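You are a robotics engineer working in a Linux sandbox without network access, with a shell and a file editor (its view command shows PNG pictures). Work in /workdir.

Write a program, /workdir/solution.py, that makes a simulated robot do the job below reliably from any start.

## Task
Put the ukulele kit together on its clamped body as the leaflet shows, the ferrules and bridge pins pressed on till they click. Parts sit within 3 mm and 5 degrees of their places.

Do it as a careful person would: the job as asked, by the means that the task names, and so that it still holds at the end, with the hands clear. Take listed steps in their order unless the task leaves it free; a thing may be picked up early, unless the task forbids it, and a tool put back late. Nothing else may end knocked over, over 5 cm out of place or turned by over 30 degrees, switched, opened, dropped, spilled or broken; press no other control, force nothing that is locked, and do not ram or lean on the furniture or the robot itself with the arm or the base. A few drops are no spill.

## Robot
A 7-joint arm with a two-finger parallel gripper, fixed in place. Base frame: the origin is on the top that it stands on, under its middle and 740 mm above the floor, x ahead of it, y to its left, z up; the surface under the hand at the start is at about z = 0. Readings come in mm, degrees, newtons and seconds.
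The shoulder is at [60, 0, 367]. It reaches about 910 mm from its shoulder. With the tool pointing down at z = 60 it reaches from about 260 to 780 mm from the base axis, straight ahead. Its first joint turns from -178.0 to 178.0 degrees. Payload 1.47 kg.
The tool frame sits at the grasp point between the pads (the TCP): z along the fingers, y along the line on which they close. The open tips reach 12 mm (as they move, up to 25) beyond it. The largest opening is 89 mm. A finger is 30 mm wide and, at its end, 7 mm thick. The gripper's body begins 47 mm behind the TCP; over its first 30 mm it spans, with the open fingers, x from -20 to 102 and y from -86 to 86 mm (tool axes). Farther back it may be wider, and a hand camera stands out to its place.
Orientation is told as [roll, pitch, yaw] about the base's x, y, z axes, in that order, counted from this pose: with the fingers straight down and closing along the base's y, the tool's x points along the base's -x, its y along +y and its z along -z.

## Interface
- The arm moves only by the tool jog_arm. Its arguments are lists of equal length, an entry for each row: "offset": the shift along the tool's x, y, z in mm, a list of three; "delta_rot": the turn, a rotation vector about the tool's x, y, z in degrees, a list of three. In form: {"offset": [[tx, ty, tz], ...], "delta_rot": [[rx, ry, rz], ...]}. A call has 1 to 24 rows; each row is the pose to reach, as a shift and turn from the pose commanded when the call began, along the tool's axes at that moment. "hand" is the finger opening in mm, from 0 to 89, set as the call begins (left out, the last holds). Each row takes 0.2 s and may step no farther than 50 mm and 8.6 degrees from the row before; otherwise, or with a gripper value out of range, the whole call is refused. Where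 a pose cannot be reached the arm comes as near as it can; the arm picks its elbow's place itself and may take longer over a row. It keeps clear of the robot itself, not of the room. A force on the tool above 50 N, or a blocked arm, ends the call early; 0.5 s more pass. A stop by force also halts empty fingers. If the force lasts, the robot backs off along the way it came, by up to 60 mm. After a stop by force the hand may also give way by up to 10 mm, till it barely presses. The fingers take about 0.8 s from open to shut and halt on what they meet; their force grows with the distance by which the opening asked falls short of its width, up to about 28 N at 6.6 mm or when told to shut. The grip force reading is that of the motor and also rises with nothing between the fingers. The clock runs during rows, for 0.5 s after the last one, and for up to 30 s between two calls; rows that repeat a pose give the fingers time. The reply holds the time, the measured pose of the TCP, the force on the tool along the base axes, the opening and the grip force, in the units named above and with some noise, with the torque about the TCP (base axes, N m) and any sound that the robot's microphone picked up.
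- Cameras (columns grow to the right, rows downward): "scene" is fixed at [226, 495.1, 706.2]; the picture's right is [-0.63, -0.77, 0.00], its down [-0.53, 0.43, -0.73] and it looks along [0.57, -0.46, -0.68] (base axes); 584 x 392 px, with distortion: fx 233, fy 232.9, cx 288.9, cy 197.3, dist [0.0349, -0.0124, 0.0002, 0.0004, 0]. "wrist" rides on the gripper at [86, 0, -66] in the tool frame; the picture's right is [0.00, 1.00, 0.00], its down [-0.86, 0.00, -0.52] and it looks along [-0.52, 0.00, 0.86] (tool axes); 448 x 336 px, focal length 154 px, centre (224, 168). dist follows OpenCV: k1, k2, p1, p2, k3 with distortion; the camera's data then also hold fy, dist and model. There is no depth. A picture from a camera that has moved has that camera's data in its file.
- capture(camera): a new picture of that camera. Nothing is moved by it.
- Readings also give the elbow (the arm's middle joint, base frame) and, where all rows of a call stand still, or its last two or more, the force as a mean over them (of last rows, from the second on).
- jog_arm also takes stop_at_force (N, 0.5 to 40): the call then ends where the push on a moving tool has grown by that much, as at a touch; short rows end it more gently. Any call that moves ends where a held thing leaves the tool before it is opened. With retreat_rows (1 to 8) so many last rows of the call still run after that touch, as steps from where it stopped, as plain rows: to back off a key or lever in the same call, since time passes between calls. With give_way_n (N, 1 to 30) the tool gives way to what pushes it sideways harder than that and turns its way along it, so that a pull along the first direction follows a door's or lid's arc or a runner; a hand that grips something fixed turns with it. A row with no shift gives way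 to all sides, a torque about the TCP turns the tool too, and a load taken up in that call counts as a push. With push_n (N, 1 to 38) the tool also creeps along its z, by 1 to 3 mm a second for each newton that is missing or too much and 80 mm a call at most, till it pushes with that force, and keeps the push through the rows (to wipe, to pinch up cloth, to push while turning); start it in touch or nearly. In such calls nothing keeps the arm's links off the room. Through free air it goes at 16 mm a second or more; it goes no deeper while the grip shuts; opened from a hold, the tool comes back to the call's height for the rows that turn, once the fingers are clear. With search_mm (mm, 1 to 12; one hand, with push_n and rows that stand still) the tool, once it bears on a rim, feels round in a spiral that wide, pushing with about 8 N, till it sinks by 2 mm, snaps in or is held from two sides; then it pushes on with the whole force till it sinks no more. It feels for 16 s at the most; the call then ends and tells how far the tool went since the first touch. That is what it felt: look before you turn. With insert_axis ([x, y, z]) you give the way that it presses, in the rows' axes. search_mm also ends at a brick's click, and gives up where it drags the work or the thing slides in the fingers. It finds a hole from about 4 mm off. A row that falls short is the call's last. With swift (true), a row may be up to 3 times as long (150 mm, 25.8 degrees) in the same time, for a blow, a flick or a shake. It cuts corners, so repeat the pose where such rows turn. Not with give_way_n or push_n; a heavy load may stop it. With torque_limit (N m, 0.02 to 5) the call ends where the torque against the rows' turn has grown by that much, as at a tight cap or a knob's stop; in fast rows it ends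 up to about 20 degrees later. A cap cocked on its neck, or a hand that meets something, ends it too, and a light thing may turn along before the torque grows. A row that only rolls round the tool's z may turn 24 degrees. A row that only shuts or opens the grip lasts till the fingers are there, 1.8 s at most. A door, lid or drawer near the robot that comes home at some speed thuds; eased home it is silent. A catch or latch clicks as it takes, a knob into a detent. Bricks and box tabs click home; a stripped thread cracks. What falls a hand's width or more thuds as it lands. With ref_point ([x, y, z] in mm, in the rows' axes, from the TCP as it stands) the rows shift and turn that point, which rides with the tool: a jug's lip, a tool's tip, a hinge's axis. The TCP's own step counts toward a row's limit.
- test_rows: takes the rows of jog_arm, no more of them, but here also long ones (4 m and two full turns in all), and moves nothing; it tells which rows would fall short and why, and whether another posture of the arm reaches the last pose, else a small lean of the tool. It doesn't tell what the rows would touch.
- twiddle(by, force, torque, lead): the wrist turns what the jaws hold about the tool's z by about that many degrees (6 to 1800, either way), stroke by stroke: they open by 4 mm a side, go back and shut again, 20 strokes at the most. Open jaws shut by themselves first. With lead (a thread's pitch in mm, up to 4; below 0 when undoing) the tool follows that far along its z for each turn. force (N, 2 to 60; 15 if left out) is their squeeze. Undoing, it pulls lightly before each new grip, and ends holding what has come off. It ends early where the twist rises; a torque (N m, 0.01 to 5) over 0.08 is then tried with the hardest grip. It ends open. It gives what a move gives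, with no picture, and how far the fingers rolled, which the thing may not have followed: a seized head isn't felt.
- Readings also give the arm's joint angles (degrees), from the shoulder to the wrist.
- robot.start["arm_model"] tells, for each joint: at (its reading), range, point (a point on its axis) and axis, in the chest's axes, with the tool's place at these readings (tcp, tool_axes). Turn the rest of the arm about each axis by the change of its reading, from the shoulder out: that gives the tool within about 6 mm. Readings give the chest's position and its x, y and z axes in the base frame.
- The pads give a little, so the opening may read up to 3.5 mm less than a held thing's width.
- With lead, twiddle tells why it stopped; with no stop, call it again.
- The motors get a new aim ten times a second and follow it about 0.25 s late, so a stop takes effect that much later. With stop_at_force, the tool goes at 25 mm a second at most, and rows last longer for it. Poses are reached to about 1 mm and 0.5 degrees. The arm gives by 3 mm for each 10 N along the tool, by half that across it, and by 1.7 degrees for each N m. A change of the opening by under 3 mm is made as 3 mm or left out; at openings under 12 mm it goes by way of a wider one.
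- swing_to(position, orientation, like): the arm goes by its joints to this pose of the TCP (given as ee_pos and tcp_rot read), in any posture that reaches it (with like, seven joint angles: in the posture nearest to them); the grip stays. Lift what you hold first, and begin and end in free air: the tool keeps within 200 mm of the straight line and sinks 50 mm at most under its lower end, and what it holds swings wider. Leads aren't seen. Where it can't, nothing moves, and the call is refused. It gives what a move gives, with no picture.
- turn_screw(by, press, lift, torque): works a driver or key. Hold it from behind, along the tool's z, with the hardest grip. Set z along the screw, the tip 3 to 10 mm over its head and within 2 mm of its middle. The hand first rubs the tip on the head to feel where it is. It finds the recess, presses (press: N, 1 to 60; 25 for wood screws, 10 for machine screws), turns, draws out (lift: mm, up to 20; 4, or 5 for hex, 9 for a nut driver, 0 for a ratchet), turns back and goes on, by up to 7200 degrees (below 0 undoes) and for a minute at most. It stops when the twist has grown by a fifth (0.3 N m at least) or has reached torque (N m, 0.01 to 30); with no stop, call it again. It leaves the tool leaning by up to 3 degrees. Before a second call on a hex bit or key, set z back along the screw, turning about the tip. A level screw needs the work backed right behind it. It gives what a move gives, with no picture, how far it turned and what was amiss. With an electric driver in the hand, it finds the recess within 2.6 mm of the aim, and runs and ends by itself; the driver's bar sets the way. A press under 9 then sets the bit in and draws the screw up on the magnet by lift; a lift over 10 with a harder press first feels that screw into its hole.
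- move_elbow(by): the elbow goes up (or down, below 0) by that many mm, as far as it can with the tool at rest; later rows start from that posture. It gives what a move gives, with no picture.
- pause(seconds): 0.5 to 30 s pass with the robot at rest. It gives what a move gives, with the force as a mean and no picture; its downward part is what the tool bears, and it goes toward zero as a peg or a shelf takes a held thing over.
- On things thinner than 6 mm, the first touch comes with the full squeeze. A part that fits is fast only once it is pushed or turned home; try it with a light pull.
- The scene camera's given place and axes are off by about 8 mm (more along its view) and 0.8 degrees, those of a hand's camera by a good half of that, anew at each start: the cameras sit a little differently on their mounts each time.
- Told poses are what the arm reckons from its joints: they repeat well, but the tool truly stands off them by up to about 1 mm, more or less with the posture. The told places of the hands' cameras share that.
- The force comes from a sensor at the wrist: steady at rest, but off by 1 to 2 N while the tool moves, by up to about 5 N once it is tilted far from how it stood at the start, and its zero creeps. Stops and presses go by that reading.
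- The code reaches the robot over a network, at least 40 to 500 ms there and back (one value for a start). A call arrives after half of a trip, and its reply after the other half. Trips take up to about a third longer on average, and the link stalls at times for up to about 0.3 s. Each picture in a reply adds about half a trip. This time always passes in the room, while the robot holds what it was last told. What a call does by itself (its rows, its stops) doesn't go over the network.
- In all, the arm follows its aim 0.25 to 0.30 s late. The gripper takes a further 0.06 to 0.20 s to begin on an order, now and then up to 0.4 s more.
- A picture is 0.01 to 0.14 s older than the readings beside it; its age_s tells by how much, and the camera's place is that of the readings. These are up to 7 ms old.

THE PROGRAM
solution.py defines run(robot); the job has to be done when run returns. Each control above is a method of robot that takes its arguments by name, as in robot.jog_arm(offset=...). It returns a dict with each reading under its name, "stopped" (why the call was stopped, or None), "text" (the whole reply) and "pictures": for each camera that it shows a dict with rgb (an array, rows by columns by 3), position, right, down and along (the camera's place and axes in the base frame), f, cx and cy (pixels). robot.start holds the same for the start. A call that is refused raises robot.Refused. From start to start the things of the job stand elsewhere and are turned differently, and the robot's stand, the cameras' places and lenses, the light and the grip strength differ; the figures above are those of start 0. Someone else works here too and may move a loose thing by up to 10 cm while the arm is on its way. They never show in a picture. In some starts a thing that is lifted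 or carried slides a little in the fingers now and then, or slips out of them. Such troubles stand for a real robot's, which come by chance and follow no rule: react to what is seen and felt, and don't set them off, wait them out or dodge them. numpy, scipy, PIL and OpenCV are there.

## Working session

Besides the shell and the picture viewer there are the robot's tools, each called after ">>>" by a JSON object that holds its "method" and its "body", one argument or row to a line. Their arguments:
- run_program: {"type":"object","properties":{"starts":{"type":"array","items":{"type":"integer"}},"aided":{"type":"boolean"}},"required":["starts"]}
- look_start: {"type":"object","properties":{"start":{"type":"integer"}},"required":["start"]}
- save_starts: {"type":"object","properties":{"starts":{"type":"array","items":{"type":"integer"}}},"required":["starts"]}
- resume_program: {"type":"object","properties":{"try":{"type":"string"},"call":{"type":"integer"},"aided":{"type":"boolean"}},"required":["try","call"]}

Start 0 reads:
time_s: 0.0
ee_pos: [198.5, -351.5, 310.3]
tcp_rot: [0.0, -0.2, -0.2]
contact_force: [0.0, 0.0, 0.0]
torque: [0.0, 0.0, 0.0]
width: 88.8
gripper_force: 0.0
joint angles: [-74.3, -16.7, 5.4, 136.9, 2.0, 59.6, 110.0]
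elbow: [55.1, 33.7, 663.0]
chest position: [0.0, 0.1, 366.9]
chest axes: [[1.0, 0.0, 0.0], [0.0, 1.0, 0.0], [0.0, 0.0, 1.0]]
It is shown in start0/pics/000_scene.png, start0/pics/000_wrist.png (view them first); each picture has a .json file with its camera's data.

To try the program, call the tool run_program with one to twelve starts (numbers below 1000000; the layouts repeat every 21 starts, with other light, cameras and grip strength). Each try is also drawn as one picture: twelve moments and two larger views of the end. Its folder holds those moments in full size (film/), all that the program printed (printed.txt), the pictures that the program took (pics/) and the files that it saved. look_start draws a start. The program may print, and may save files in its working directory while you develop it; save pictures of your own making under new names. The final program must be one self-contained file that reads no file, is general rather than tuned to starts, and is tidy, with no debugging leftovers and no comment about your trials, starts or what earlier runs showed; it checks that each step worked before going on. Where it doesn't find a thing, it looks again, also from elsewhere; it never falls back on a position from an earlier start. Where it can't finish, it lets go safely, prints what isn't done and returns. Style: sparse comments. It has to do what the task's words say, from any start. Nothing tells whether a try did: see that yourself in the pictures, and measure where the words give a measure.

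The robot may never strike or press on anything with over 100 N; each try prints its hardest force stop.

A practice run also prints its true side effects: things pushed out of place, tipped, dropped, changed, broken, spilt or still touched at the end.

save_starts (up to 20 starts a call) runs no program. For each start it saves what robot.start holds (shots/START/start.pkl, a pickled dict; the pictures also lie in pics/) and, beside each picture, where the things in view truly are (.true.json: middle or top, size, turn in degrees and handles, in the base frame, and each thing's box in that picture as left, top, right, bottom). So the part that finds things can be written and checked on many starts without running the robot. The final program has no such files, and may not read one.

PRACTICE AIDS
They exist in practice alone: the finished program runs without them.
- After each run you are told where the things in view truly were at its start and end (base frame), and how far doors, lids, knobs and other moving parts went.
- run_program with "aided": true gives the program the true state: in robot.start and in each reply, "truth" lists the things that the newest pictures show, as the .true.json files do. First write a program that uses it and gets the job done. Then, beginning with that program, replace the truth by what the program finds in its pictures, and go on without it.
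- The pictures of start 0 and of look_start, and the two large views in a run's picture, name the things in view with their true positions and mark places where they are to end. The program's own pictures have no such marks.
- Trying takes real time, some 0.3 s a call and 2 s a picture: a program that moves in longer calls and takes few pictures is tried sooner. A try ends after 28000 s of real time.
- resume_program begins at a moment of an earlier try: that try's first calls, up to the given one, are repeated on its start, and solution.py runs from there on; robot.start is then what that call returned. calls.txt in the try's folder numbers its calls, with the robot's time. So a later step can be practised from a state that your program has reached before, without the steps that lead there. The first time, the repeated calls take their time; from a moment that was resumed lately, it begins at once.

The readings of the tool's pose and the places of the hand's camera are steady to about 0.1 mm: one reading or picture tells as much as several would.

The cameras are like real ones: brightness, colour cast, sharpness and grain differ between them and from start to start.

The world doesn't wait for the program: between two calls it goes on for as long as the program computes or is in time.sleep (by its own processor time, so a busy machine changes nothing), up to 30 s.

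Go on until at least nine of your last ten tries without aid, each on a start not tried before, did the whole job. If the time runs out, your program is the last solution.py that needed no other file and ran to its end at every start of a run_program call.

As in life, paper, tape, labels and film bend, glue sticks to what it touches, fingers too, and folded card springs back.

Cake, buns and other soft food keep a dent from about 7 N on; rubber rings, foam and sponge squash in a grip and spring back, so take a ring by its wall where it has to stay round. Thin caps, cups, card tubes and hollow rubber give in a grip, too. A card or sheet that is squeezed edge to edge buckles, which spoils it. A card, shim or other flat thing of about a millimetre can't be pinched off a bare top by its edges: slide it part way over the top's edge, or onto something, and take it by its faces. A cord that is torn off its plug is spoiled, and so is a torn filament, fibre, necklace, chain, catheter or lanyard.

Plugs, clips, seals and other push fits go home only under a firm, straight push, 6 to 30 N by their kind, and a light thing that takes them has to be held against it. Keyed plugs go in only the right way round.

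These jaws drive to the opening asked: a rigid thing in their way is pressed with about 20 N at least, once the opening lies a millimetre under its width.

```bash
cd /workdir; ls -laR . | head -50; cat start0/pics/*.json; nproc; free -g; python3 -c "import cv2, scipy, numpy; print(cv2.__version__, scipy.__version__, numpy.__version__)"; pip list 2>/dev/null
```

```text
.:
total 16
drwxr-xr-x  4 agent agent 4096 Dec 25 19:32 .
drwxr-xr-x 22 root  root  4096 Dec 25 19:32 ..
drwxr-xr-x  2 agent agent 4096 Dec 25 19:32 pics
drwxr-xr-x  3 agent agent 4096 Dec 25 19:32 start0

./pics:
total 8
drwxr-xr-x 2 agent agent 4096 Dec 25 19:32 .
drwxr-xr-x 4 agent agent 4096 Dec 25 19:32 ..

./start0:
total 12
drwxr-xr-x 3 agent agent 4096 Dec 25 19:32 .
drwxr-xr-x 4 agent agent 4096 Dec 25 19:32 ..
drwxr-xr-x 2 agent agent 4096 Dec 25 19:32 pics

./start0/pics:
total 580
drwxr-xr-x 2 agent agent   4096 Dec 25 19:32 .
drwxr-xr-x 3 agent agent   4096 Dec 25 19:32 ..
-rw-r--r-- 1 agent agent    273 Jan  1  1970 000_scene.json
-rw-r--r-- 1 agent agent 327305 Jan  1  1970 000_scene.png
-rw-r--r-- 1 agent agent    194 Jan  1  1970 000_wrist.json
-rw-r--r-- 1 agent agent 246153 Jan  1  1970 000_wrist.png
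{"position": [226.0, 495.1, 706.2], "right": [-0.6325, -0.7746, 0.0], "down": [-0.5254, 0.429, -0.7348], "along": [0.5692, -0.4648, -0.6783], "f": 233.0, "cx": 288.9, "cy": 197.3, "fy": 232.9, "dist": [0.0349, -0.0124, 0.0002, 0.0004, 0], "model": "radial", "age_s": 0.106}{"position": [111.9, -351.3, 376.2], "right": [0.0041, 1.0, -0.002], "down": [0.8533, -0.0024, 0.5214], "along": [0.5214, -0.0039, -0.8533], "f": 153.8, "cx": 224.0, "cy": 168.0, "age_s": 0.096}2
               total        used        free      shared  buff/cache   available
Mem:               3           0           3           0           0           3
Swap:              0           0           0
4.12.0 1.16.1 2.3.5
```

View /workdir/start0/pics/000_scene.png

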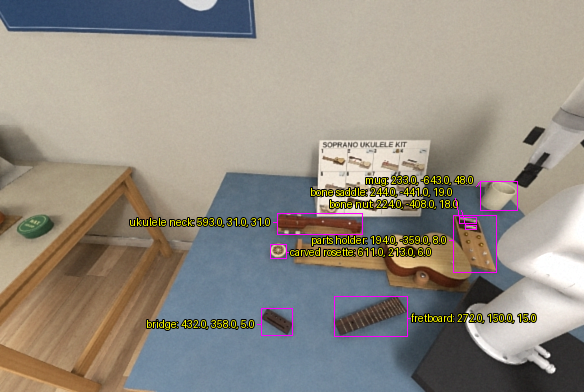

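View /workdir/start0/pics/000_wrist.png

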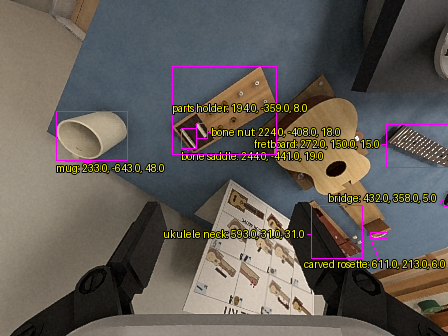

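>>> {"method": "save_starts", "body": {
  "starts": [0,1,2,3,4,5,6,7,8,9,10,11,12,13,14,15,16,17,18,19]
}}

```text
shots/0: start.pkl, pics/000_scene.true.json, pics/000_wrist.true.json
shots/1: start.pkl, pics/000_scene.true.json, pics/000_wrist.true.json
shots/2: start.pkl, pics/000_scene.true.json, pics/000_wrist.true.json
shots/3: start.pkl, pics/000_scene.true.json, pics/000_wrist.true.json
shots/4: start.pkl, pics/000_scene.true.json, pics/000_wrist.true.json
shots/5: start.pkl, pics/000_scene.true.json, pics/000_wrist.true.json
shots/6: start.pkl, pics/000_scene.true.json, pics/000_wrist.true.json
shots/7: start.pkl, pics/000_scene.true.json, pics/000_wrist.true.json
shots/8: start.pkl, pics/000_scene.true.json, pics/000_wrist.true.json
shots/9: start.pkl, pics/000_scene.true.json, pics/000_wrist.true.json
shots/10: start.pkl, pics/000_scene.true.json, pics/000_wrist.true.json
shots/11: start.pkl, pics/000_scene.true.json, pics/000_wrist.true.json
shots/12: start.pkl, pics/000_scene.true.json, pics/000_wrist.true.json
shots/13: start.pkl, pics/000_scene.true.json, pics/000_wrist.true.json
shots/14: start.pkl, pics/000_scene.true.json, pics/000_wrist.true.json
shots/15: start.pkl, pics/000_scene.true.json, pics/000_wrist.true.json
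shots/16: start.pkl, pics/000_scene.true.json, pics/000_wrist.true.json
shots/17: start.pkl, pics/000_scene.true.json, pics/000_wrist.true.json
shots/18: start.pkl, pics/000_scene.true.json, pics/000_wrist.true.json
shots/19: start.pkl, pics/000_scene.true.json, pics/000_wrist.true.json
```

>>> {"method": "look_start", "body": {
  "start": 1
}}

```text
time_s: 0.0
ee_pos: [451.6, 102.6, 279.8]
tcp_rot: [0.0, 0.0, 0.0]
contact_force: [0.0, 0.0, 0.0]
torque: [0.0, 0.0, 0.0]
width: 88.7
gripper_force: 0.0
joint angles: [90.8, -29.3, -70.0, 133.2, -31.5, 61.6, -140.3]
elbow: [111.0, -126.9, 631.1]
chest position: [0.1, 0.1, 367.0]
chest axes: [[1.0, 0.0004, 0.0], [-0.0004, 1.0, 0.0], [0.0, 0.0, 1.0]]
pictures: runs/002_start1/pics/000_scene.png, runs/002_start1/pics/000_wrist.png
```

```bash
cd /workdir; ls shots/0 shots/0/pics; cat shots/0/pics/*.true.json; echo; python3 -c "
import pickle
d=pickle.load(open('shots/0/start.pkl','rb'))
for k,v in d.items():
    if k=='pictures':
        for c,p in v.items(): print(c,{a:(b if a!='rgb' else b.shape) for a,b in p.items()})
    else: print(k,v)
"
```

```text
shots/0:
pics
start.pkl

shots/0/pics:
000_scene.json
000_scene.png
000_scene.true.json
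000_wrist.json
000_wrist.png
000_wrist.true.json
{"time_s": 0.0, "things": [{"name": "ukulele neck", "centre": [593.0, 31.0, 31.0], "size": [314.0, 99.0, 49.0], "yaw": -135.0, "tilt": 0, "foot_top_z": [6.0, 55.0], "box": [277, 213, 362, 234]}, {"name": "fretboard", "centre": [272.0, 150.0, 15.0], "size": [209.0, 45.0, 5.0], "yaw": -111.0, "tilt": 0, "foot_top_z": [12.0, 17.0], "box": [334, 296, 407, 336]}, {"name": "bridge", "centre": [432.0, 358.0, 5.0], "size": [30.0, 84.0, 9.0], "yaw": -69.0, "tilt": 0, "foot_top_z": [0.0, 9.0], "box": [261, 308, 292, 335]}, {"name": "carved rosette", "centre": [611.0, 213.0, 6.0], "size": [54.0, 54.0, 12.0], "yaw": -114.0, "tilt": 0, "foot_top_z": [0.0, 12.0], "box": [270, 244, 286, 258]}, {"name": "bone nut", "centre": [224.0, -408.0, 18.0], "size": [6.0, 35.0, 10.0], "yaw": -59.0, "tilt": 0, "foot_top_z": [13.0, 24.0], "box": [465, 225, 476, 229]}, {"name": "bone saddle", "centre": [244.0, -441.0, 19.0], "size": [3.0, 54.0, 12.0], "yaw": -59.0, "tilt": 0, "foot_top_z": [13.0, 25.0], "box": [459, 217, 476, 223]}, {"name": "parts holder", "centre": [194.0, -359.0, 8.0], "size": [84.0, 228.0, 16.0], "yaw": -149.0, "tilt": 0, "foot_top_z": [0.0, 16.0], "box": [453, 215, 496, 272]}, {"name": "mug", "centre": [233.0, -643.0, 48.0], "size": [116.0, 78.0, 95.0], "yaw": -45.0, "tilt": 0, "foot_top_z": [0.0, 95.0], "handles": [[271.0, -681.0, 56.0]], "box": [480, 181, 517, 210]}]}{"time_s": 0.0, "things": [{"name": "ukulele neck", "centre": [593.0, 31.0, 31.0], "size": [314.0, 99.0, 49.0], "yaw": -135.0, "tilt": 0, "foot_top_z": [6.0, 55.0], "box": [311, 205, 362, 258]}, {"name": "fretboard", "centre": [272.0, 150.0, 15.0], "size": [209.0, 45.0, 5.0], "yaw": -111.0, "tilt": 0, "foot_top_z": [12.0, 17.0], "box": [386, 124, 448, 167]}, {"name":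 "bridge", "centre": [432.0, 358.0, 5.0], "size": [30.0, 84.0, 9.0], "yaw": -69.0, "tilt": 0, "foot_top_z": [0.0, 9.0], "box": [443, 193, 448, 206]}, {"name": "carved rosette", "centre": [611.0, 213.0, 6.0], "size": [54.0, 54.0, 12.0], "yaw": -114.0, "tilt": 0, "foot_top_z": [0.0, 12.0], "box": [370, 232, 387, 238]}, {"name": "bone nut", "centre": [224.0, -408.0, 18.0], "size": [6.0, 35.0, 10.0], "yaw": -59.0, "tilt": 0, "foot_top_z": [13.0, 24.0], "box": [196, 123, 207, 138]}, {"name": "bone saddle", "centre": [244.0, -441.0, 19.0], "size": [3.0, 54.0, 12.0], "yaw": -59.0, "tilt": 0, "foot_top_z": [13.0, 25.0], "box": [181, 128, 196, 148]}, {"name": "parts holder", "centre": [194.0, -359.0, 8.0], "size": [84.0, 228.0, 16.0], "yaw": -149.0, "tilt": 0, "foot_top_z": [0.0, 16.0], "box": [172, 66, 276, 154]}, {"name": "mug", "centre": [233.0, -643.0, 48.0], "size": [116.0, 78.0, 95.0], "yaw": -45.0, "tilt": 0, "foot_top_z": [0.0, 95.0], "handles": [[271.0, -681.0, 56.0]], "box": [56, 111, 127, 160]}]}
stopped None
text time_s: 0.0
ee_pos: [198.5, -351.5, 310.3]
tcp_rot: [0.0, -0.2, -0.2]
contact_force: [0.0, 0.0, 0.0]
torque: [0.0, 0.0, 0.0]
width: 88.8
gripper_force: 0.0
joint angles: [-74.3, -16.7, 5.4, 136.9, 2.0, 59.6, 110.0]
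elbow: [55.1, 33.7, 663.0]
chest position: [0.0, 0.1, 366.9]
chest axes: [[1.0, 0.0, 0.0], [0.0, 1.0, 0.0], [0.0, 0.0, 1.0]]
time_s 0.0
ee_pos [198.5, -351.5, 310.3]
tcp_rot [0.0, -0.2, -0.2]
contact_force [0.0, 0.0, 0.0]
torque [0.0, 0.0, 0.0]
width 88.8
gripper_force 0.0
joint angles [-74.3, -16.7, 5.4, 136.9, 2.0, 59.6, 110.0]
elbow [55.1, 33.7, 663.0]
chest position [0.0, 0.1, 366.9]
chest axes [[1.0, 0.0, 0.0], [0.0, 1.0, 0.0], [0.0, 0.0, 1.0]]
scene {'position': array([226. , 495.1, 706.2]), 'right': array([-0.6325, -0.7746,  0.    ]), 'down': array([-0.5254,  0.429 , -0.7348]), 'along': array([ 0.5692, -0.4648, -0.6783]), 'f': 233.0, 'cx': 288.9, 'cy': 197.3, 'fy': 232.9, 'dist': array([ 0.0349, -0.0124,  0.0002,  0.0004,  0.    ]), 'model': 'radial', 'age_s': 0.106, 'rgb': (392, 584, 3)}
wrist {'position': array([ 111.9, -351.3,  376.2]), 'right': array([ 0.0041,  1.    , -0.002 ]), 'down': array([ 0.8533, -0.0024,  0.5214]), 'along': array([ 0.5214, -0.0039, -0.8533]), 'f': 153.8, 'cx': 224.0, 'cy': 168.0, 'age_s': 0.096, 'rgb': (336, 448, 3)}
arm_model {'at': [-74.35, -16.72, 5.36, 136.91, 2.02, 59.63, 109.99], 'range': [[-175.0, 175.0], [-116.0, 118.0], [-175.0, 175.0], [-3.0, 181.0], [-175.0, 175.0], [-95.0, 178.0], [-175.0, 175.0]], 'point': [[60.0, 0.0, 0.0], [60.0, 0.0, 0.0], [37.3, 81.2, 280.7], [55.5, 34.3, 295.7], [171.7, -279.8, 190.0], [171.7, -279.8, 190.0], [197.8, -351.4, 93.2]], 'axis': [[0.0, 0.0, 1.0], [0.9629, 0.2698, 0.0], [-0.0776, 0.277, 0.9577], [0.9346, 0.3547, -0.0268], [0.2938, -0.8123, -0.5038], [0.9411, 0.3382, 0.0036], [0.004, -0.0007, -1.0]], 'slides': [False, False, False, False, False, False, False], 'tcp': [198.4, -351.5, -56.6], 'tool_axes': [[-1.0, 0.0039, -0.004], [0.0039, 1.0, -0.0006], [0.004, -0.0007, -1.0]]}
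```

View /workdir/runs/002_start1/pics/000_scene.png

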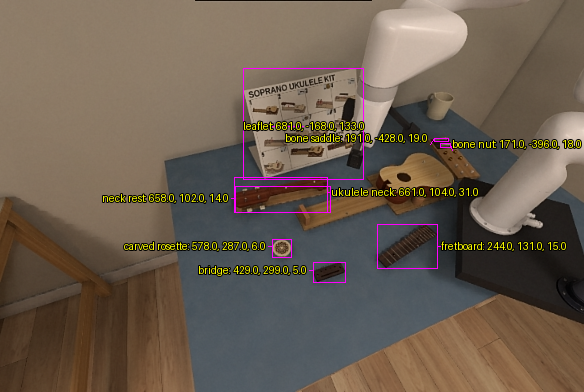

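View /workdir/runs/002_start1/pics/000_wrist.png

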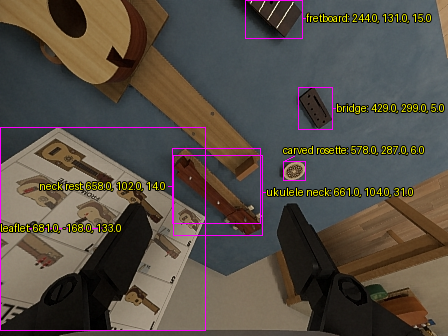

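```bash
cd /workdir; mkdir -p v; cat > mont.py <<'E'
import sys,cv2,numpy as np
def mont(files,cols,out,scale=1.0,labels=None):
    ims=[cv2.imread(f) if isinstance(f,str) else f for f in files]
    ims=[cv2.resize(i,None,fx=scale,fy=scale,interpolation=cv2.INTER_CUBIC if scale>1 else cv2.INTER_AREA) for i in ims]
    h=max(i.shape[0] for i in ims);w=max(i.shape[1] for i in ims)
    rows=(len(ims)+cols-1)//cols
    M=np.zeros((rows*h,cols*w,3),np.uint8)
    for k,i in enumerate(ims):
        r,c=divmod(k,cols);M[r*h:r*h+i.shape[0],c*w:c*w+i.shape[1]]=i
        if labels: cv2.putText(M,str(labels[k]),(c*w+4,r*h+16),0,0.5,(0,255,255),1,cv2.LINE_AA)
    cv2.imwrite(out,M)
if __name__=='__main__':
    mont(sys.argv[4:],int(sys.argv[1]),sys.argv[3],float(sys.argv[2]),[f.split('/')[-1] for f in sys.argv[4:]])
E
python3 -c "
from mont import *
mont([f'shots/{i}/pics/000_scene.png' for i in range(0,9)],3,'v/a.png',1,list(range(9)))
mont([f'shots/{i}/pics/000_scene.png' for i in range(9,20)],3,'v/b.png',1,list(range(9,20)))
mont([f'shots/{i}/pics/000_wrist.png' for i in range(0,20)],4,'v/c.png',1,list(range(20)))
"
python3 - <<'E'
import json,pickle
for i in range(20):
    T={}
    for c in ('scene','wrist'):
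        for t in json.load(open(f'/workdir/shots/{i}/pics/000_{c}.true.json'))['things']: T[t['name']]=t
    d=pickle.load(open(f'/workdir/shots/{i}/start.pkl','rb'))
    print(i,d['ee_pos'],d['tcp_rot'],d['pictures']['scene']['position'],d['pictures']['wrist']['f'])
    print('   ','; '.join(f"{n}:{[int(x) for x in t['centre']]},{t['yaw']:.0f},{[int(x) for x in t['size']]}" for n,t in T.items()))
E
```

```text
0 [198.5, -351.5, 310.3] [0.0, -0.2, -0.2] [226.  495.1 706.2] 153.8
    ukulele neck:[593, 31, 31],-135,[314, 99, 49]; fretboard:[272, 150, 15],-111,[209, 45, 5]; bridge:[432, 358, 5],-69,[30, 84, 9]; carved rosette:[611, 213, 6],-114,[54, 54, 12]; bone nut:[224, -408, 18],-59,[6, 35, 10]; bone saddle:[244, -441, 19],-59,[3, 54, 12]; parts holder:[194, -359, 8],-149,[84, 228, 16]; mug:[233, -643, 48],-45,[116, 78, 95]
1 [451.6, 102.6, 279.8] [0.0, 0.0, 0.0] [402.6 643.9 705.2] 153.8
    ukulele neck:[661, 104, 31],-141,[314, 99, 49]; fretboard:[244, 131, 15],-124,[209, 45, 5]; bridge:[429, 299, 5],-47,[30, 84, 9]; carved rosette:[578, 287, 6],-171,[54, 54, 12]; bone nut:[171, -396, 18],-58,[6, 35, 10]; bone saddle:[191, -428, 19],-58,[3, 54, 12]; neck rest:[658, 102, 14],-141,[325, 50, 28]; leaflet:[681, -168, 133],-133,[420, 193, 265]
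2 [376.6, 326.8, 308.8] [0.0, 0.0, 0.0] [219.7 495.8 703.7] 153.8
    ukulele neck:[398, 499, 31],-89,[314, 99, 49]; fretboard:[105, 344, 15],-72,[209, 45, 5]; bridge:[112, 544, 5],1,[30, 84, 9]; carved rosette:[184, 528, 6],-69,[54, 54, 12]; bone nut:[421, -79, 18],14,[6, 35, 10]; bone saddle:[458, -70, 19],14,[3, 54, 12]; bridge pin:[313, -126, 14],-76,[8, 8, 19]; brass ferrule:[387, -108, 18],-76,[14, 14, 9]; leaflet:[585, 309, 133],-94,[420, 193, 265]; neck rest:[398, 496, 14],-89,[325, 50, 28]
3 [469.4, 255.1, 273.6] [0.1, -0.1, -0.1] [ 55.1 499.4 704.2] 153.8
    ukulele neck:[365, 373, 31],-89,[314, 99, 49]; fretboard:[189, 250, 15],-94,[209, 45, 5]; bridge:[51, 444, 5],-18,[30, 84, 9]; carved rosette:[143, 438, 6],-57,[54, 54, 12]; bone nut:[425, -268, 18],-25,[6, 35, 10]; bone saddle:[459, -284, 19],-25,[3, 54, 12]; brass ferrule:[380, -269, 18],-115,[14, 14, 9]; leaflet:[585, 216, 133],-85,[420, 193, 265]; neck rest:[365, 370, 14],-89,[325, 50, 28]
4 [461.9, 32.6, 275.6] [0.0, 0.0, 0.0] [ 221.  -640.3  549.4] 153.8
    ukulele neck:[383, 503, 31],-84,[314, 99, 49]; fretboard:[143, 348, 15],-82,[209, 45, 5]; bridge:[97, 521, 5],7,[30, 84, 9]; carved rosette:[247, 640, 6],-76,[54, 54, 12]; bone nut:[382, -131, 18],18,[6, 35, 10]; bone saddle:[419, -119, 19],18,[3, 54, 12]; brass ferrule:[350, -162, 18],-72,[14, 14, 9]; leaflet:[587, 186, 133],-98,[420, 193, 265]; parts holder:[327, -149, 8],-72,[84, 228, 16]; mug:[620, -290, 48],0,[116, 78, 95]
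5 [468.0, 41.7, 367.3] [0.0, -0.1, -0.1] [ 397.9 -494.9  704.4] 153.8
    ukulele neck:[646, -381, 31],178,[314, 99, 49]; fretboard:[472, -101, 15],172,[209, 45, 5]; bridge:[718, -85, 5],-53,[30, 84, 9]; carved rosette:[670, -182, 6],-151,[54, 54, 12]; bone nut:[69, -389, 18],-89,[6, 35, 10]; bone saddle:[70, -427, 19],-89,[3, 54, 12]; brass ferrule:[49, -349, 18],-179,[14, 14, 9]; fretboard rest:[473, -101, 6],172,[150, 32, 12]
6 [451.6, 100.2, 293.0] [-0.1, 0.0, 0.0] [ 223.8 -641.4  548.8] 153.8
    ukulele neck:[371, 512, 31],-88,[314, 99, 49]; fretboard:[183, 358, 15],-86,[209, 45, 5]; bridge:[96, 535, 5],16,[30, 84, 9]; carved rosette:[196, 582, 6],-104,[54, 54, 12]; bone nut:[450, -109, 18],3,[6, 35, 10]; bone saddle:[488, -108, 19],3,[3, 54, 12]; bridge pin:[335, -134, 14],-87,[8, 8, 19]; brass ferrule:[411, -131, 18],-87,[14, 14, 9]; leaflet:[571, 322, 133],-92,[420, 193, 265]; parts holder:[392, -112, 8],-87,[84, 228, 16]
7 [452.0, 284.1, 279.5] [0.0, 0.0, 0.0] [ 54.  497.4 703.9] 153.8
    ukulele neck:[411, 487, 31],-88,[314, 99, 49]; fretboard:[96, 330, 15],-87,[209, 45, 5]; bridge:[183, 613, 5],3,[30, 84, 9]; carved rosette:[265, 643, 6],-73,[54, 54, 12]; bone nut:[374, -156, 18],-18,[6, 35, 10]; bone saddle:[411, -167, 19],-18,[3, 54, 12]; brass ferrule:[330, -162, 18],-108,[14, 14, 9]; leaflet:[592, 198, 133],-92,[420, 193, 265]; neck rest:[411, 484, 14],-88,[325, 50, 28]
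8 [155.5, 489.0, 372.4] [0.0, 0.1, 0.0] [397.8 498.3 703.2] 153.8
    ukulele neck:[395, 526, 31],-92,[314, 99, 49]; fretboard:[127, 379, 15],-94,[209, 45, 5]; bridge:[143, 561, 5],-30,[30, 84, 9]; carved rosette:[230, 633, 6],-124,[54, 54, 12]; bone nut:[454, -109, 18],-4,[6, 35, 10]; bone saddle:[492, -111, 19],-4,[3, 54, 12]; brass ferrule:[413, -126, 18],-94,[14, 14, 9]; neck rest:[395, 523, 14],-92,[325, 50, 28]
9 [455.3, 82.9, 306.6] [0.0, 0.0, 0.1] [221.9 494.1 704.8] 153.8
    ukulele neck:[569, 48, 31],-135,[314, 99, 49]; fretboard:[325, 136, 15],-144,[209, 45, 5]; bridge:[485, 310, 5],-62,[30, 84, 9]; carved rosette:[632, 271, 6],-136,[54, 54, 12]; neck rest:[567, 46, 14],-135,[325, 50, 28]; fretboard rest:[326, 137, 6],-144,[150, 32, 12]; leaflet:[617, -222, 133],-139,[420, 193, 265]
10 [369.5, 130.3, 377.5] [0.0, 0.0, 0.1] [220.6 494.5 704.4] 153.8
    ukulele neck:[622, 98, 31],-135,[314, 99, 49]; fretboard:[233, 97, 15],-141,[209, 45, 5]; bridge:[456, 290, 5],-54,[30, 84, 9]; carved rosette:[551, 276, 6],-163,[54, 54, 12]; bone nut:[197, -370, 18],-41,[6, 35, 10]; bone saddle:[225, -395, 19],-41,[3, 54, 12]; fretboard rest:[235, 98, 6],-141,[150, 32, 12]
11 [459.1, -59.8, 340.1] [0.0, 0.0, 0.1] [224.1 645.1 704.9] 153.8
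    ukulele neck:[465, -474, 31],133,[314, 99, 49]; fretboard:[531, -153, 15],128,[209, 45, 5]; bridge:[688, -286, 5],-99,[30, 84, 9]; carved rosette:[727, -451, 6],117,[54, 54, 12]; bone nut:[180, 68, 18],-137,[6, 35, 10]; bone saddle:[152, 42, 19],-137,[3, 54, 12]; bridge pin:[278, 132, 14],133,[8, 8, 19]; parts holder:[222, 107, 8],133,[84, 228, 16]
12 [253.2, -390.8, 272.7] [0.0, 0.0, 0.0] [  48.2 -485.7  540.6] 153.8
    ukulele neck:[588, 42, 31],-136,[314, 99, 49]; fretboard:[345, 166, 15],-149,[209, 45, 5]; bridge:[482, 333, 5],-31,[30, 84, 9]; carved rosette:[531, 241, 6],-156,[54, 54, 12]; bone nut:[124, -335, 18],-35,[6, 35, 10]; bone saddle:[155, -356, 19],-35,[3, 54, 12]; brass ferrule:[79, -328, 18],-125,[14, 14, 9]; parts holder:[76, -302, 8],-125,[84, 228, 16]; mug:[234, -643, 48],-45,[116, 78, 95]
13 [371.8, -316.8, 291.2] [0.0, 0.0, -0.1] [ 220.9 -645.6  543.8] 153.8
    ukulele neck:[383, -38, 31],-94,[314, 99, 49]; fretboard:[97, -241, 15],-88,[209, 45, 5]; bridge:[172, -10, 5],-21,[30, 84, 9]; carved rosette:[248, 72, 6],-95,[54, 54, 12]; bone nut:[294, -665, 18],9,[6, 35, 10]; bone saddle:[332, -659, 19],9,[3, 54, 12]; brass ferrule:[258, -691, 18],-81,[14, 14, 9]; leaflet:[572, -270, 133],-94,[420, 193, 265]; neck rest:[383, -40, 14],-94,[325, 50, 28]
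14 [121.9, -425.4, 338.5] [0.0, 0.0, 0.0] [ 397.2 -646.7  703.7] 153.8
    ukulele neck:[376, 31, 31],-91,[314, 99, 49]; fretboard:[140, -222, 15],-92,[209, 45, 5]; bridge:[201, 14, 5],1,[30, 84, 9]; carved rosette:[217, 125, 6],-117,[54, 54, 12]; bone nut:[282, -621, 18],38,[6, 35, 10]; bone saddle:[312, -598, 19],38,[3, 54, 12]; brass ferrule:[263, -661, 18],-52,[14, 14, 9]; parts holder:[236, -656, 8],-52,[84, 228, 16]
15 [324.0, -232.7, 285.4] [0.0, 0.0, -0.1] [403.1 643.4 705.8] 153.8
    ukulele neck:[652, 115, 31],-134,[314, 99, 49]; fretboard:[360, 163, 15],-101,[209, 45, 5]; bridge:[505, 272, 5],-72,[30, 84, 9]; carved rosette:[577, 235, 6],-132,[54, 54, 12]; bone nut:[220, -361, 18],-37,[6, 35, 10]; bone saddle:[251, -384, 19],-37,[3, 54, 12]; brass ferrule:[176, -353, 18],-127,[14, 14, 9]; leaflet:[566, -248, 133],-133,[420, 193, 265]; parts holder:[174, -326, 8],-127,[84, 228, 16]
16 [239.7, -319.9, 320.1] [0.0, 0.0, 0.0] [406.2 642.2 710.2] 153.8
    ukulele neck:[647, -385, 31],-176,[314, 99, 49]; fretboard:[495, -94, 15],-177,[209, 45, 5]; bridge:[733, -53, 5],-57,[30, 84, 9]; carved rosette:[682, -167, 6],174,[54, 54, 12]; bone nut:[91, -433, 18],-66,[6, 35, 10]; bone saddle:[106, -468, 19],-66,[3, 54, 12]; brass ferrule:[56, -405, 18],-156,[14, 14, 9]; bridge pin:[62, -319, 14],-156,[8, 8, 19]; parts holder:[67, -380, 8],-156,[84, 228, 16]; leaflet:[515, -576, 133],-179,[420, 193, 265]
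17 [459.5, 58.5, 279.8] [0.0, -0.1, 0.1] [ 220.3 -494.4  704.5] 153.8
    ukulele neck:[561, 24, 31],-128,[314, 99, 49]; fretboard:[333, 76, 15],-137,[209, 45, 5]; bridge:[318, 214, 5],-40,[30, 84, 9]; carved rosette:[440, 200, 6],-157,[54, 54, 12]; bone nut:[105, -429, 18],-53,[6, 35, 10]; bone saddle:[128, -459, 19],-53,[3, 54, 12]; brass ferrule:[65, -409, 18],-143,[14, 14, 9]; neck rest:[559, 22, 14],-128,[325, 50, 28]; leaflet:[497, -335, 133],-130,[420, 193, 265]
18 [367.1, -305.1, 350.9] [0.0, 0.0, 0.0] [  53.4 -493.8  545.5] 153.8
    ukulele neck:[654, 97, 31],-132,[314, 99, 49]; fretboard:[306, 157, 15],-146,[209, 45, 5]; bridge:[443, 266, 5],-39,[30, 84, 9]; carved rosette:[613, 278, 6],-144,[54, 54, 12]; bone nut:[131, -388, 18],-70,[6, 35, 10]; bone saddle:[144, -424, 19],-70,[3, 54, 12]; brass ferrule:[99, -357, 18],-160,[14, 14, 9]; leaflet:[589, -241, 133],-141,[420, 193, 265]; parts holder:[112, -333, 8],-160,[84, 228, 16]
19 [506.6, -168.8, 280.9] [0.1, 0.0, 0.0] [395.6 643.6 546.2] 153.8
    ukulele neck:[395, 390, 31],-93,[314, 99, 49]; fretboard:[174, 249, 15],-95,[209, 45, 5]; bridge:[62, 357, 5],29,[30, 84, 9]; carved rosette:[204, 477, 6],-110,[54, 54, 12]; bone saddle:[315, -289, 19],-23,[3, 54, 12]; mug:[620, -390, 48],0,[116, 78, 95]; parts holder:[226, -251, 8],-113,[84, 228, 16]
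```

View /workdir/v/a.png

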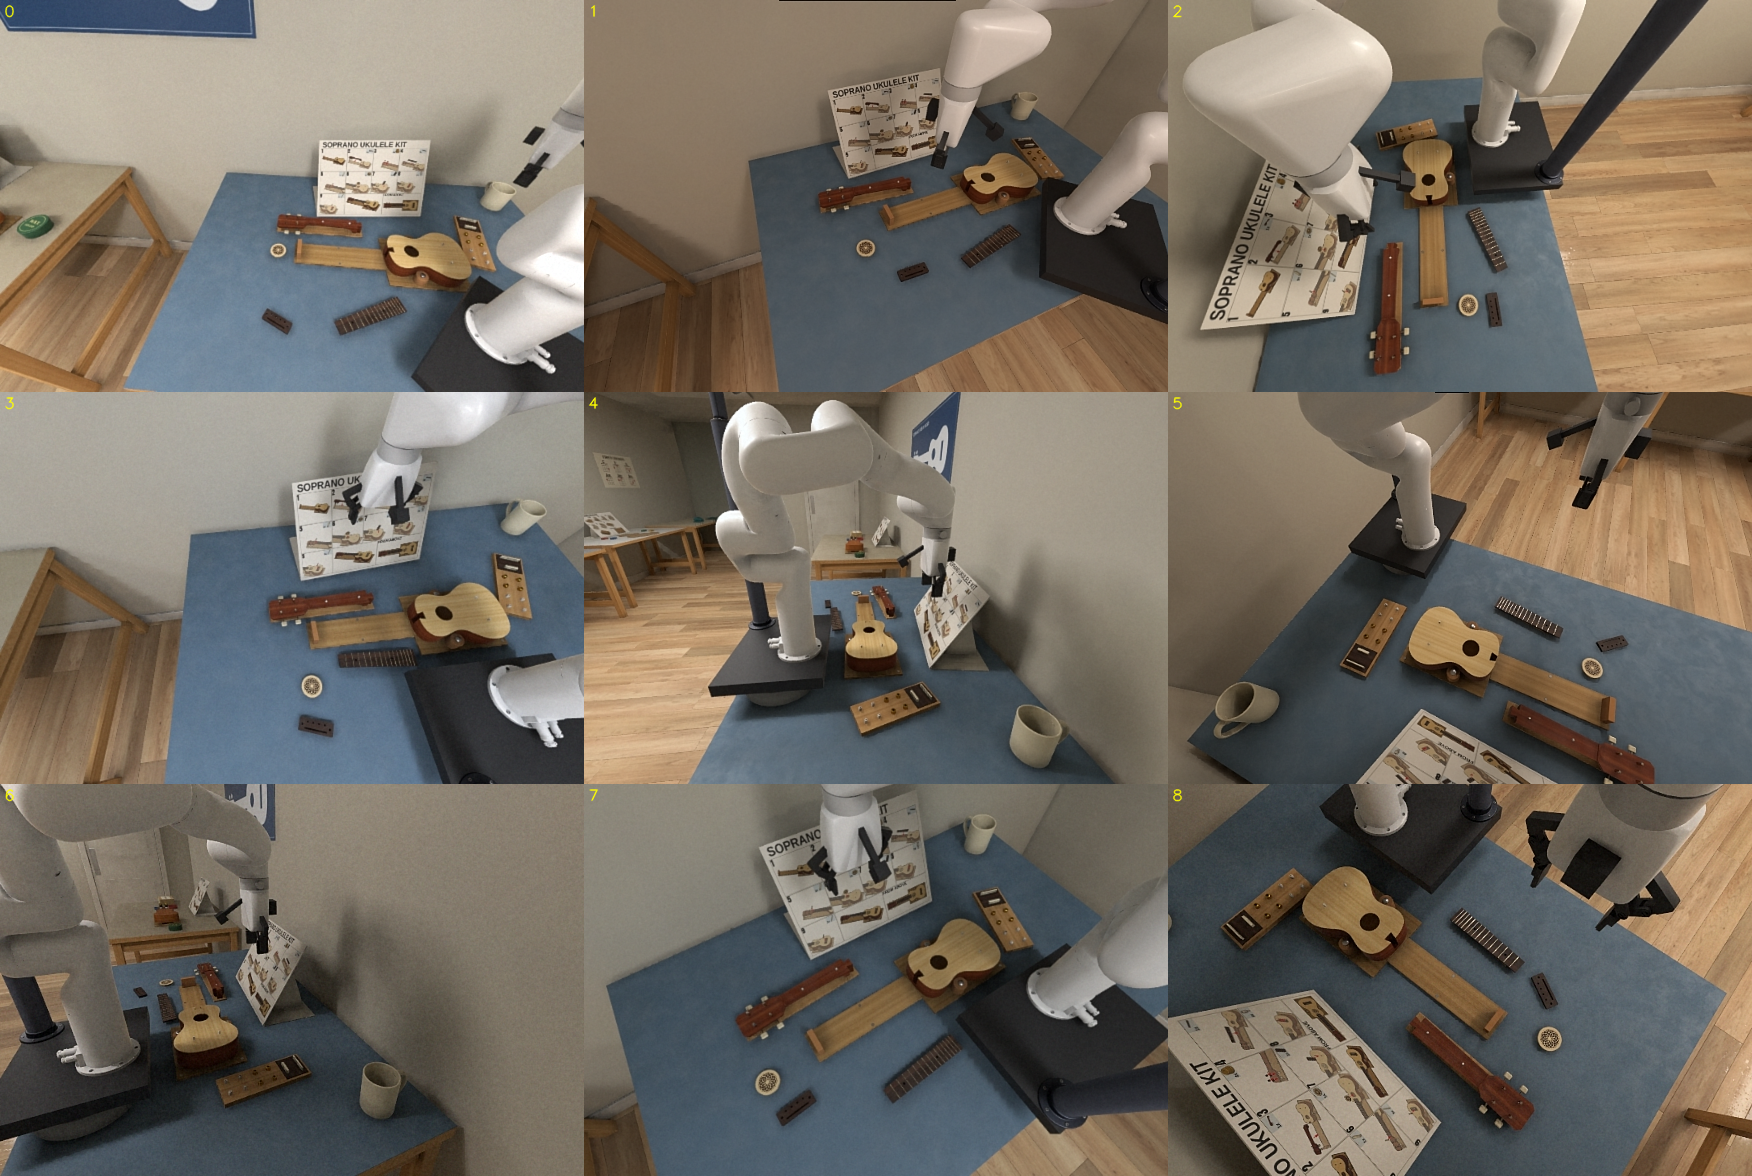

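View /workdir/v/c.png

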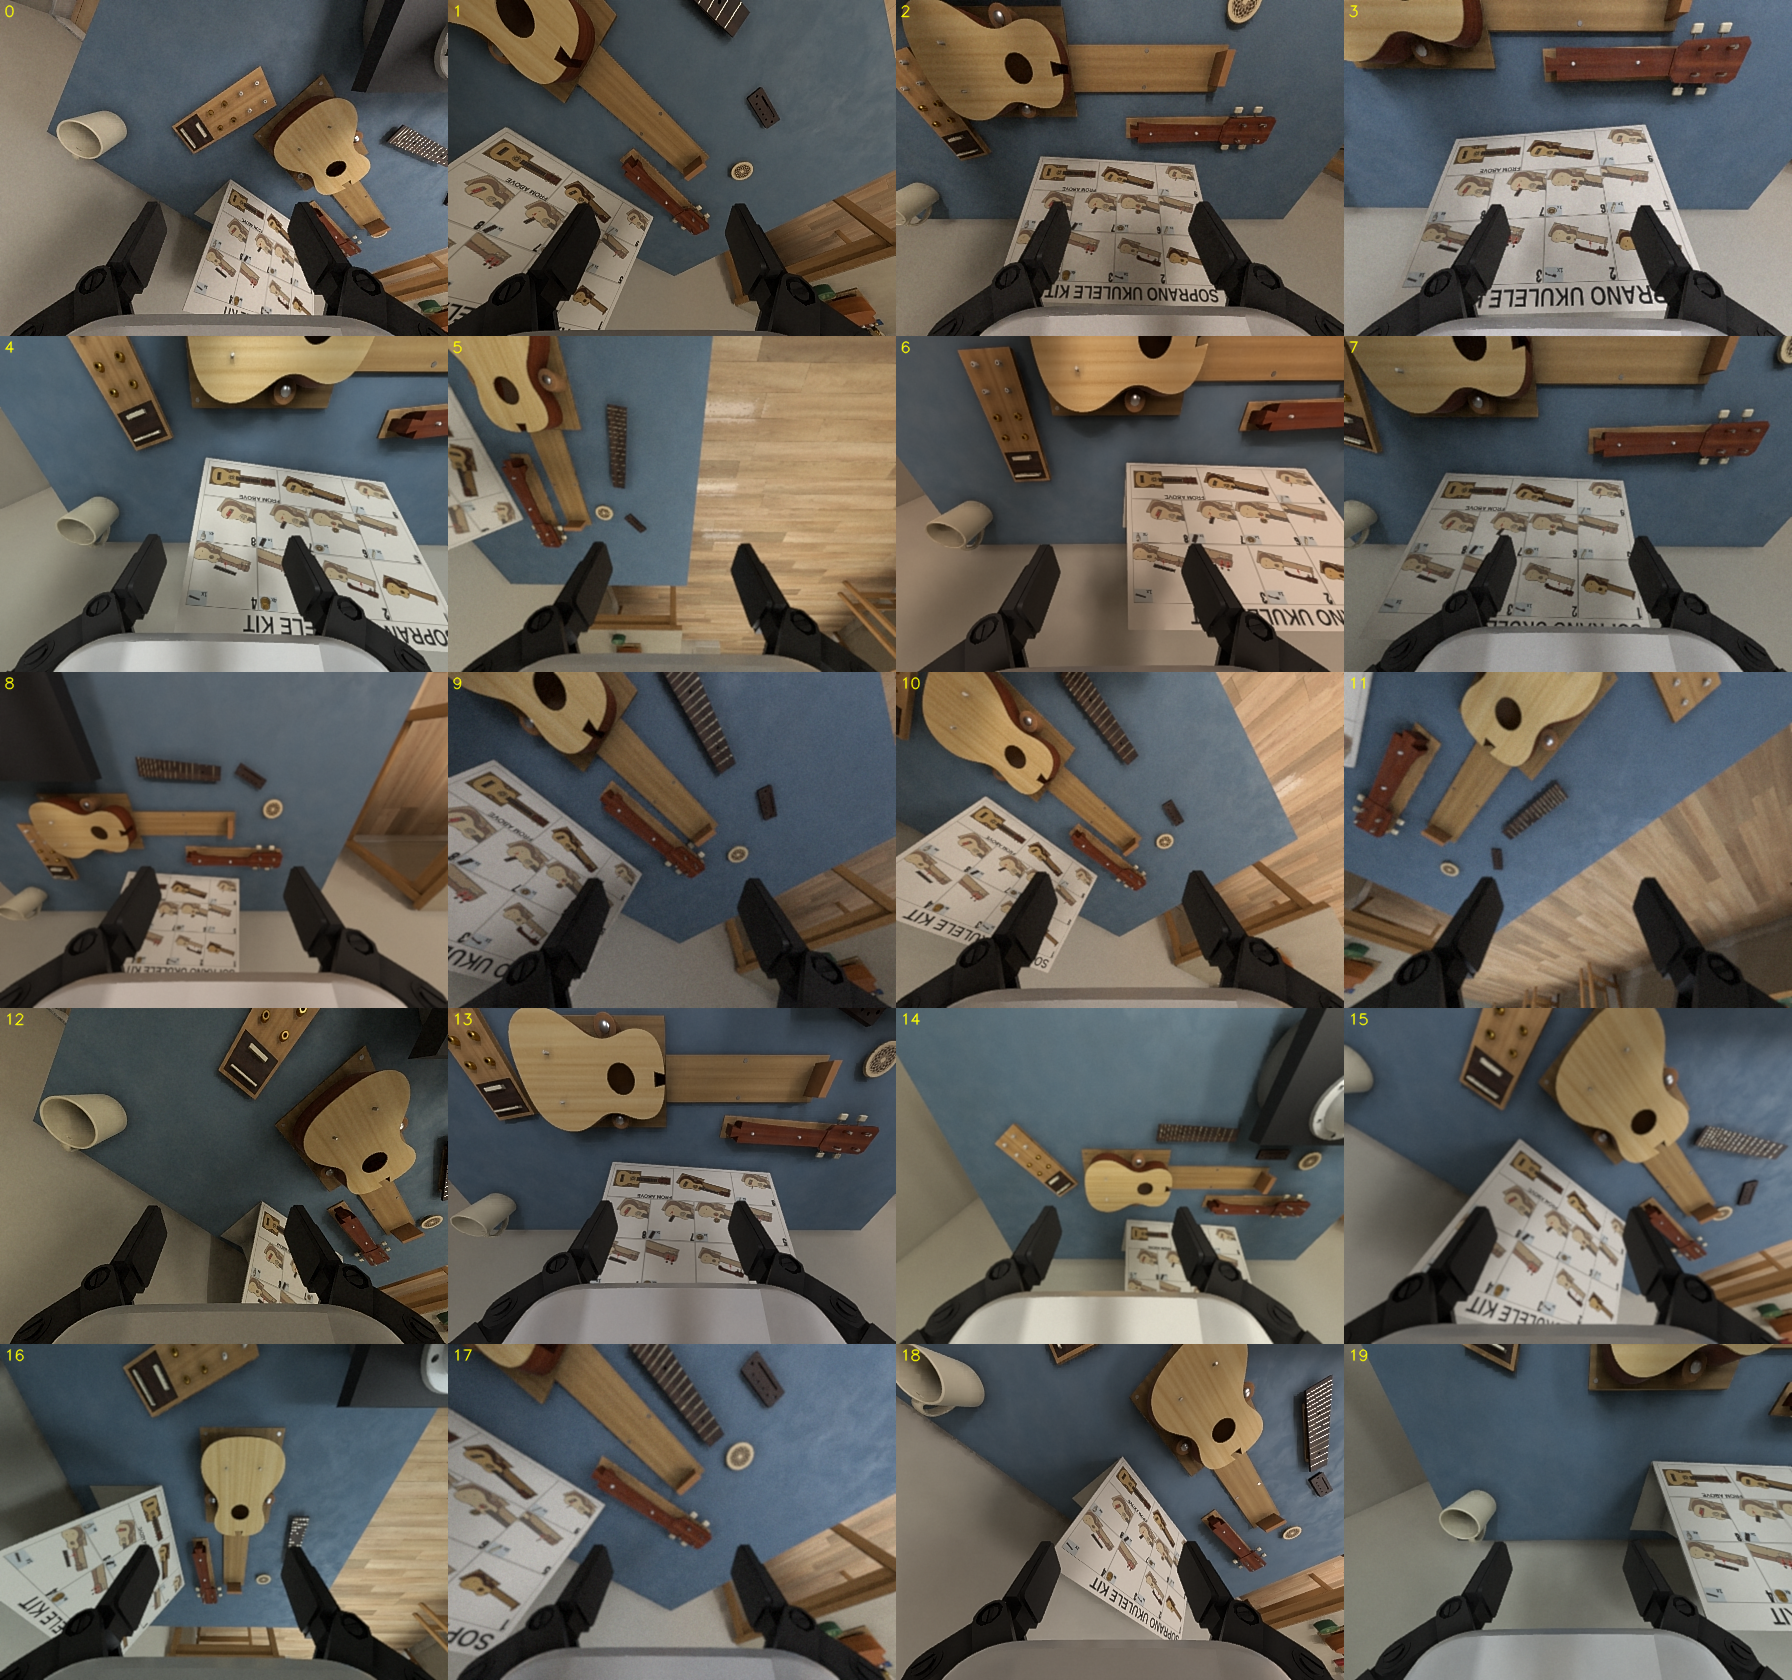

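```bash
cd /workdir; cat > lib0.py <<'E'
import numpy as np, cv2, json, pickle
from scipy.spatial.transform import Rotation as Rot
R0=np.diag([-1.,1,-1])
def rpy2R(r): return Rot.from_euler('xyz',r,degrees=True).as_matrix()@R0
def R2rpy(R): return Rot.from_matrix(R@R0).as_euler('xyz',degrees=True)
def Rz(a): return Rot.from_euler('z',a,degrees=True).as_matrix()
def down(yaw,pitch=0): return Rz(yaw)@Rot.from_euler('y',pitch,degrees=True).as_matrix()@R0
class A:
    def __init__(s,robot):
        s.r=robot; s.last=robot.start; s.n=0
    @property
    def p(s): return np.array(s.last['ee_pos'],float)
    @property
    def R(s): return rpy2R(s.last['tcp_rot'])
    def go(s,p,R=None,step=40,**kw):
        p=np.array(p,float); R=s.R if R is None else R
        for _ in range(5):
            d=s.R.T@(p-s.p); rv=Rot.from_matrix(s.R.T@R).as_rotvec(degrees=True)
            n=int(max(np.linalg.norm(d)/step,np.linalg.norm(rv)/8,0))+1
            m=min(n,24)
            s.last=s.r.jog_arm(offset=[list(d*(k+1)/n) for k in range(m)],delta_rot=[list(rv*(k+1)/n) for k in range(m)],**kw)
            if s.last['stopped']: print('STOP',s.last['stopped']); break
            if m==n: break
        return s.last
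    def snap(s,name,cam='wrist'):
        r=s.r.capture(camera=cam)
        pic=r['pictures'][cam]
        pickle.dump(dict(pic=pic,ee=s.last['ee_pos'],rot=s.last['tcp_rot'],truth=r.get('truth'),width=s.last['width']),open(name+'.pkl','wb'))
        cv2.imwrite(name+'.png',pic['rgb'][:,:,::-1])
        return r
E
cat lib0.py > solution.py; cat >> solution.py <<'E'
def run(robot):
    a=A(robot)
    print(robot.start.get('truth'))
    c=np.array([585,216,133.]); yaw=-85
    u=Rz(yaw)@np.array([1,0,0.]); h=Rz(yaw)@np.array([0,1,0.])
    print(u,h)
    t=np.radians(60)
    up=h*np.cos(t)+np.array([0,0,1])*np.sin(t); n=-h*np.sin(t)+np.array([0,0,1])*np.cos(t)
    c0=c-h*20
    R=down(yaw+90,-35)
    r=a.go(c0+n*200,R); print(r['text']); print(r.keys())
    r=a.snap('l0'); print(r['text'], r.keys())
    for j,v in enumerate((110,20,-70)):
        for i,w in enumerate((-140,-50,50,140)):
            r=a.go(c0+n*70+u*w+up*(v+10),R); print(r['ee_pos'],r['stopped'],r['contact_force'])
            a.snap(f'l_{j}{i}')
E
```

```text
(no output)
```

>>> {"method": "run_program", "body": {
  "starts": [3],
  "aided": true
}}

```text
start 3: the program ran to its end; ended at 24 s after 26 calls; force stops 0; side effects: none; picture: runs/003_start3/film.png
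truly, at the start (base frame, mm): ukulele neck middle [365.0, 373.0, 31.0], turned -89.0 degrees; fretboard middle [189.0, 250.0, 15.0], turned -94.0 degrees; bridge middle [51.0, 444.0, 5.0], turned -18.0 degrees; carved rosette middle [143.0, 438.0, 6.0], turned -57.0 degrees; bone nut middle [425.0, -268.0, 18.0], turned -25.0 degrees; bone saddle middle [459.0, -284.0, 19.0], turned -25.0 degrees; brass ferrule middle [364.0, -218.0, 18.0], turned -115.0 degrees; brass ferrule middle [347.0, -254.0, 18.0], turned -115.0 degrees; brass ferrule middle [397.0, -233.0, 18.0], turned -115.0 degrees; brass ferrule middle [380.0, -269.0, 18.0], turned -115.0 degrees; leaflet middle [585.0, 216.0, 133.0], turned -85.0 degrees; neck rest middle [365.0, 370.0, 14.0], turned -89.0 degrees
truly, at the end (base frame, mm): ukulele neck middle [365.0, 373.0, 31.0], turned -89.0 degrees; fretboard middle [189.0, 250.0, 15.0], turned -94.0 degrees; bridge middle [51.0, 444.0, 5.0], turned -18.0 degrees; carved rosette middle [143.0, 438.0, 6.0], turned -57.0 degrees; brass ferrule middle [364.0, -218.0, 18.0], turned -115.0 degrees; brass ferrule middle [347.0, -254.0, 18.0], turned -115.0 degrees; leaflet middle [585.0, 216.0, 133.0], turned -85.0 degrees; parts holder middle [372.0, -244.0, 8.0], turned -115.0 degrees; neck rest middle [365.0, 370.0, 14.0], turned -89.0 degrees
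 'size': [54.0, 54.0, 12.0], 'yaw': -57.0, 'tilt': 0, 'foot_top_z': [0.0, 12.0]}, {'name': 'bone nut', 'centre': [425.0, -268.0, 18.0], 'size': [6.0, 35.0, 10.0], 'yaw': -25.0, 'tilt': 0, 'foot_top_z': [13.0, 24.0]}, {'name': 'bone saddle', 'centre': [459.0, -284.0, 19.0], 'size': [3.0, 54.0, 12.0], 'yaw': -25.0, 'tilt': 0, 'foot_top_z': [13.0, 25.0]}, {'name': 'brass ferrule', 'centre': [364.0, -218.0, 18.0], 'size': [14.0, 14.0, 9.0], 'yaw': -115.0, 'tilt': 0, 'foot_top_z': [13.0, 22.0]}, {'name': 'brass ferrule', 'centre': [347.0, -254.0, 18.0], 'size': [14.0, 14.0, 9.0], 'yaw': -115.0, 'tilt': 0, 'foot_top_z': [13.0, 22.0]}, {'name': 'brass ferrule', 'centre': [397.0, -233.0, 18.0], 'size': [14.0, 14.0, 9.0], 'yaw': -115.0, 'tilt': 0, 'foot_top_z': [13.0, 22.0]}, {'name': 'brass ferrule', 'centre': [380.0, -269.0, 18.0], 'size': [14.0, 14.0, 9.0], 'yaw': -115.0, 'tilt': 0, 'foot_top_z': [13.0, 22.0]}, {'name': 'leaflet', 'centre': [585.0, 216.0, 133.0], 'size': [420.0, 193.0, 265.0], 'yaw': -85.0, 'tilt': 0, 'foot_top_z': [0.0, 265.0]}, {'name': 'neck rest', 'centre': [365.0, 370.0, 14.0], 'size': [325.0, 50.0, 28.0], 'yaw': -89.0, 'tilt': 0, 'foot_top_z': [0.0, 28.0]}]
[ 0.08715574 -0.9961947   0.        ] [0.9961947  0.08715574 0.        ]
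time_s: 1.7
ee_pos: [392.4, 199.3, 233.6]
tcp_rot: [-0.1, -35.0, 5.1]
contact_force: [-0.2, 0.0, -0.1]
torque: [0.0, -0.01, -0.03]
width: 88.9
gripper_force: 0.0
joint angles: [-5.6, -24.6, 39.3, 166.0, -33.2, 3.0, -117.0]
elbow: [-21.2, 40.9, 650.2]
joints allow a turn about the tool's z of: [180.0, -80.0]
chest position: [-0.0, -0.0, 366.9]
chest axes: [[1.0, 0.0, 0.0], [0.0, 1.0, 0.0], [0.0, 0.0, 1.0]]
dict_keys(['stopped', 'text', 'time_s', 'ee_pos', 'tcp_rot', 'contact_force', 'torque', 'width', 'gripper_force', 'joint angles', 'elbow', "joints allow a turn about the tool's z of", 'chest position', 'chest axes', 'truth', 'pictures'])
taken dict_keys(['stopped', 'text', 'taken', 'truth', 'pictures'])
[552.2, 353.7, 271.6] None [0.0, 0.3, 0.2]
[559.9, 263.8, 271.1] None [-0.3, 0.1, 0.0]
[568.2, 164.5, 272.1] None [0.0, 0.0, 0.2]
[576.5, 74.2, 273.1] None [0.0, 0.0, 0.4]
[508.0, 350.5, 193.7] None [0.1, 0.4, 0.1]
[515.9, 260.2, 194.5] None [0.3, 0.1, -0.1]
[523.8, 160.6, 193.6] None [-0.4, 0.3, 0.4]
[531.4, 70.6, 194.8] None [0.0, 0.2, 0.2]
[463.4, 345.7, 115.5] None [-0.5, 0.3, 0.2]
[470.4, 255.6, 115.5] None [-0.2, 0.0, 0.0]
[479.6, 156.2, 116.4] None [-0.2, 0.1, 0.0]
[486.8, 68.0, 115.2] None [-0.1, 0.0, 0.2]
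```

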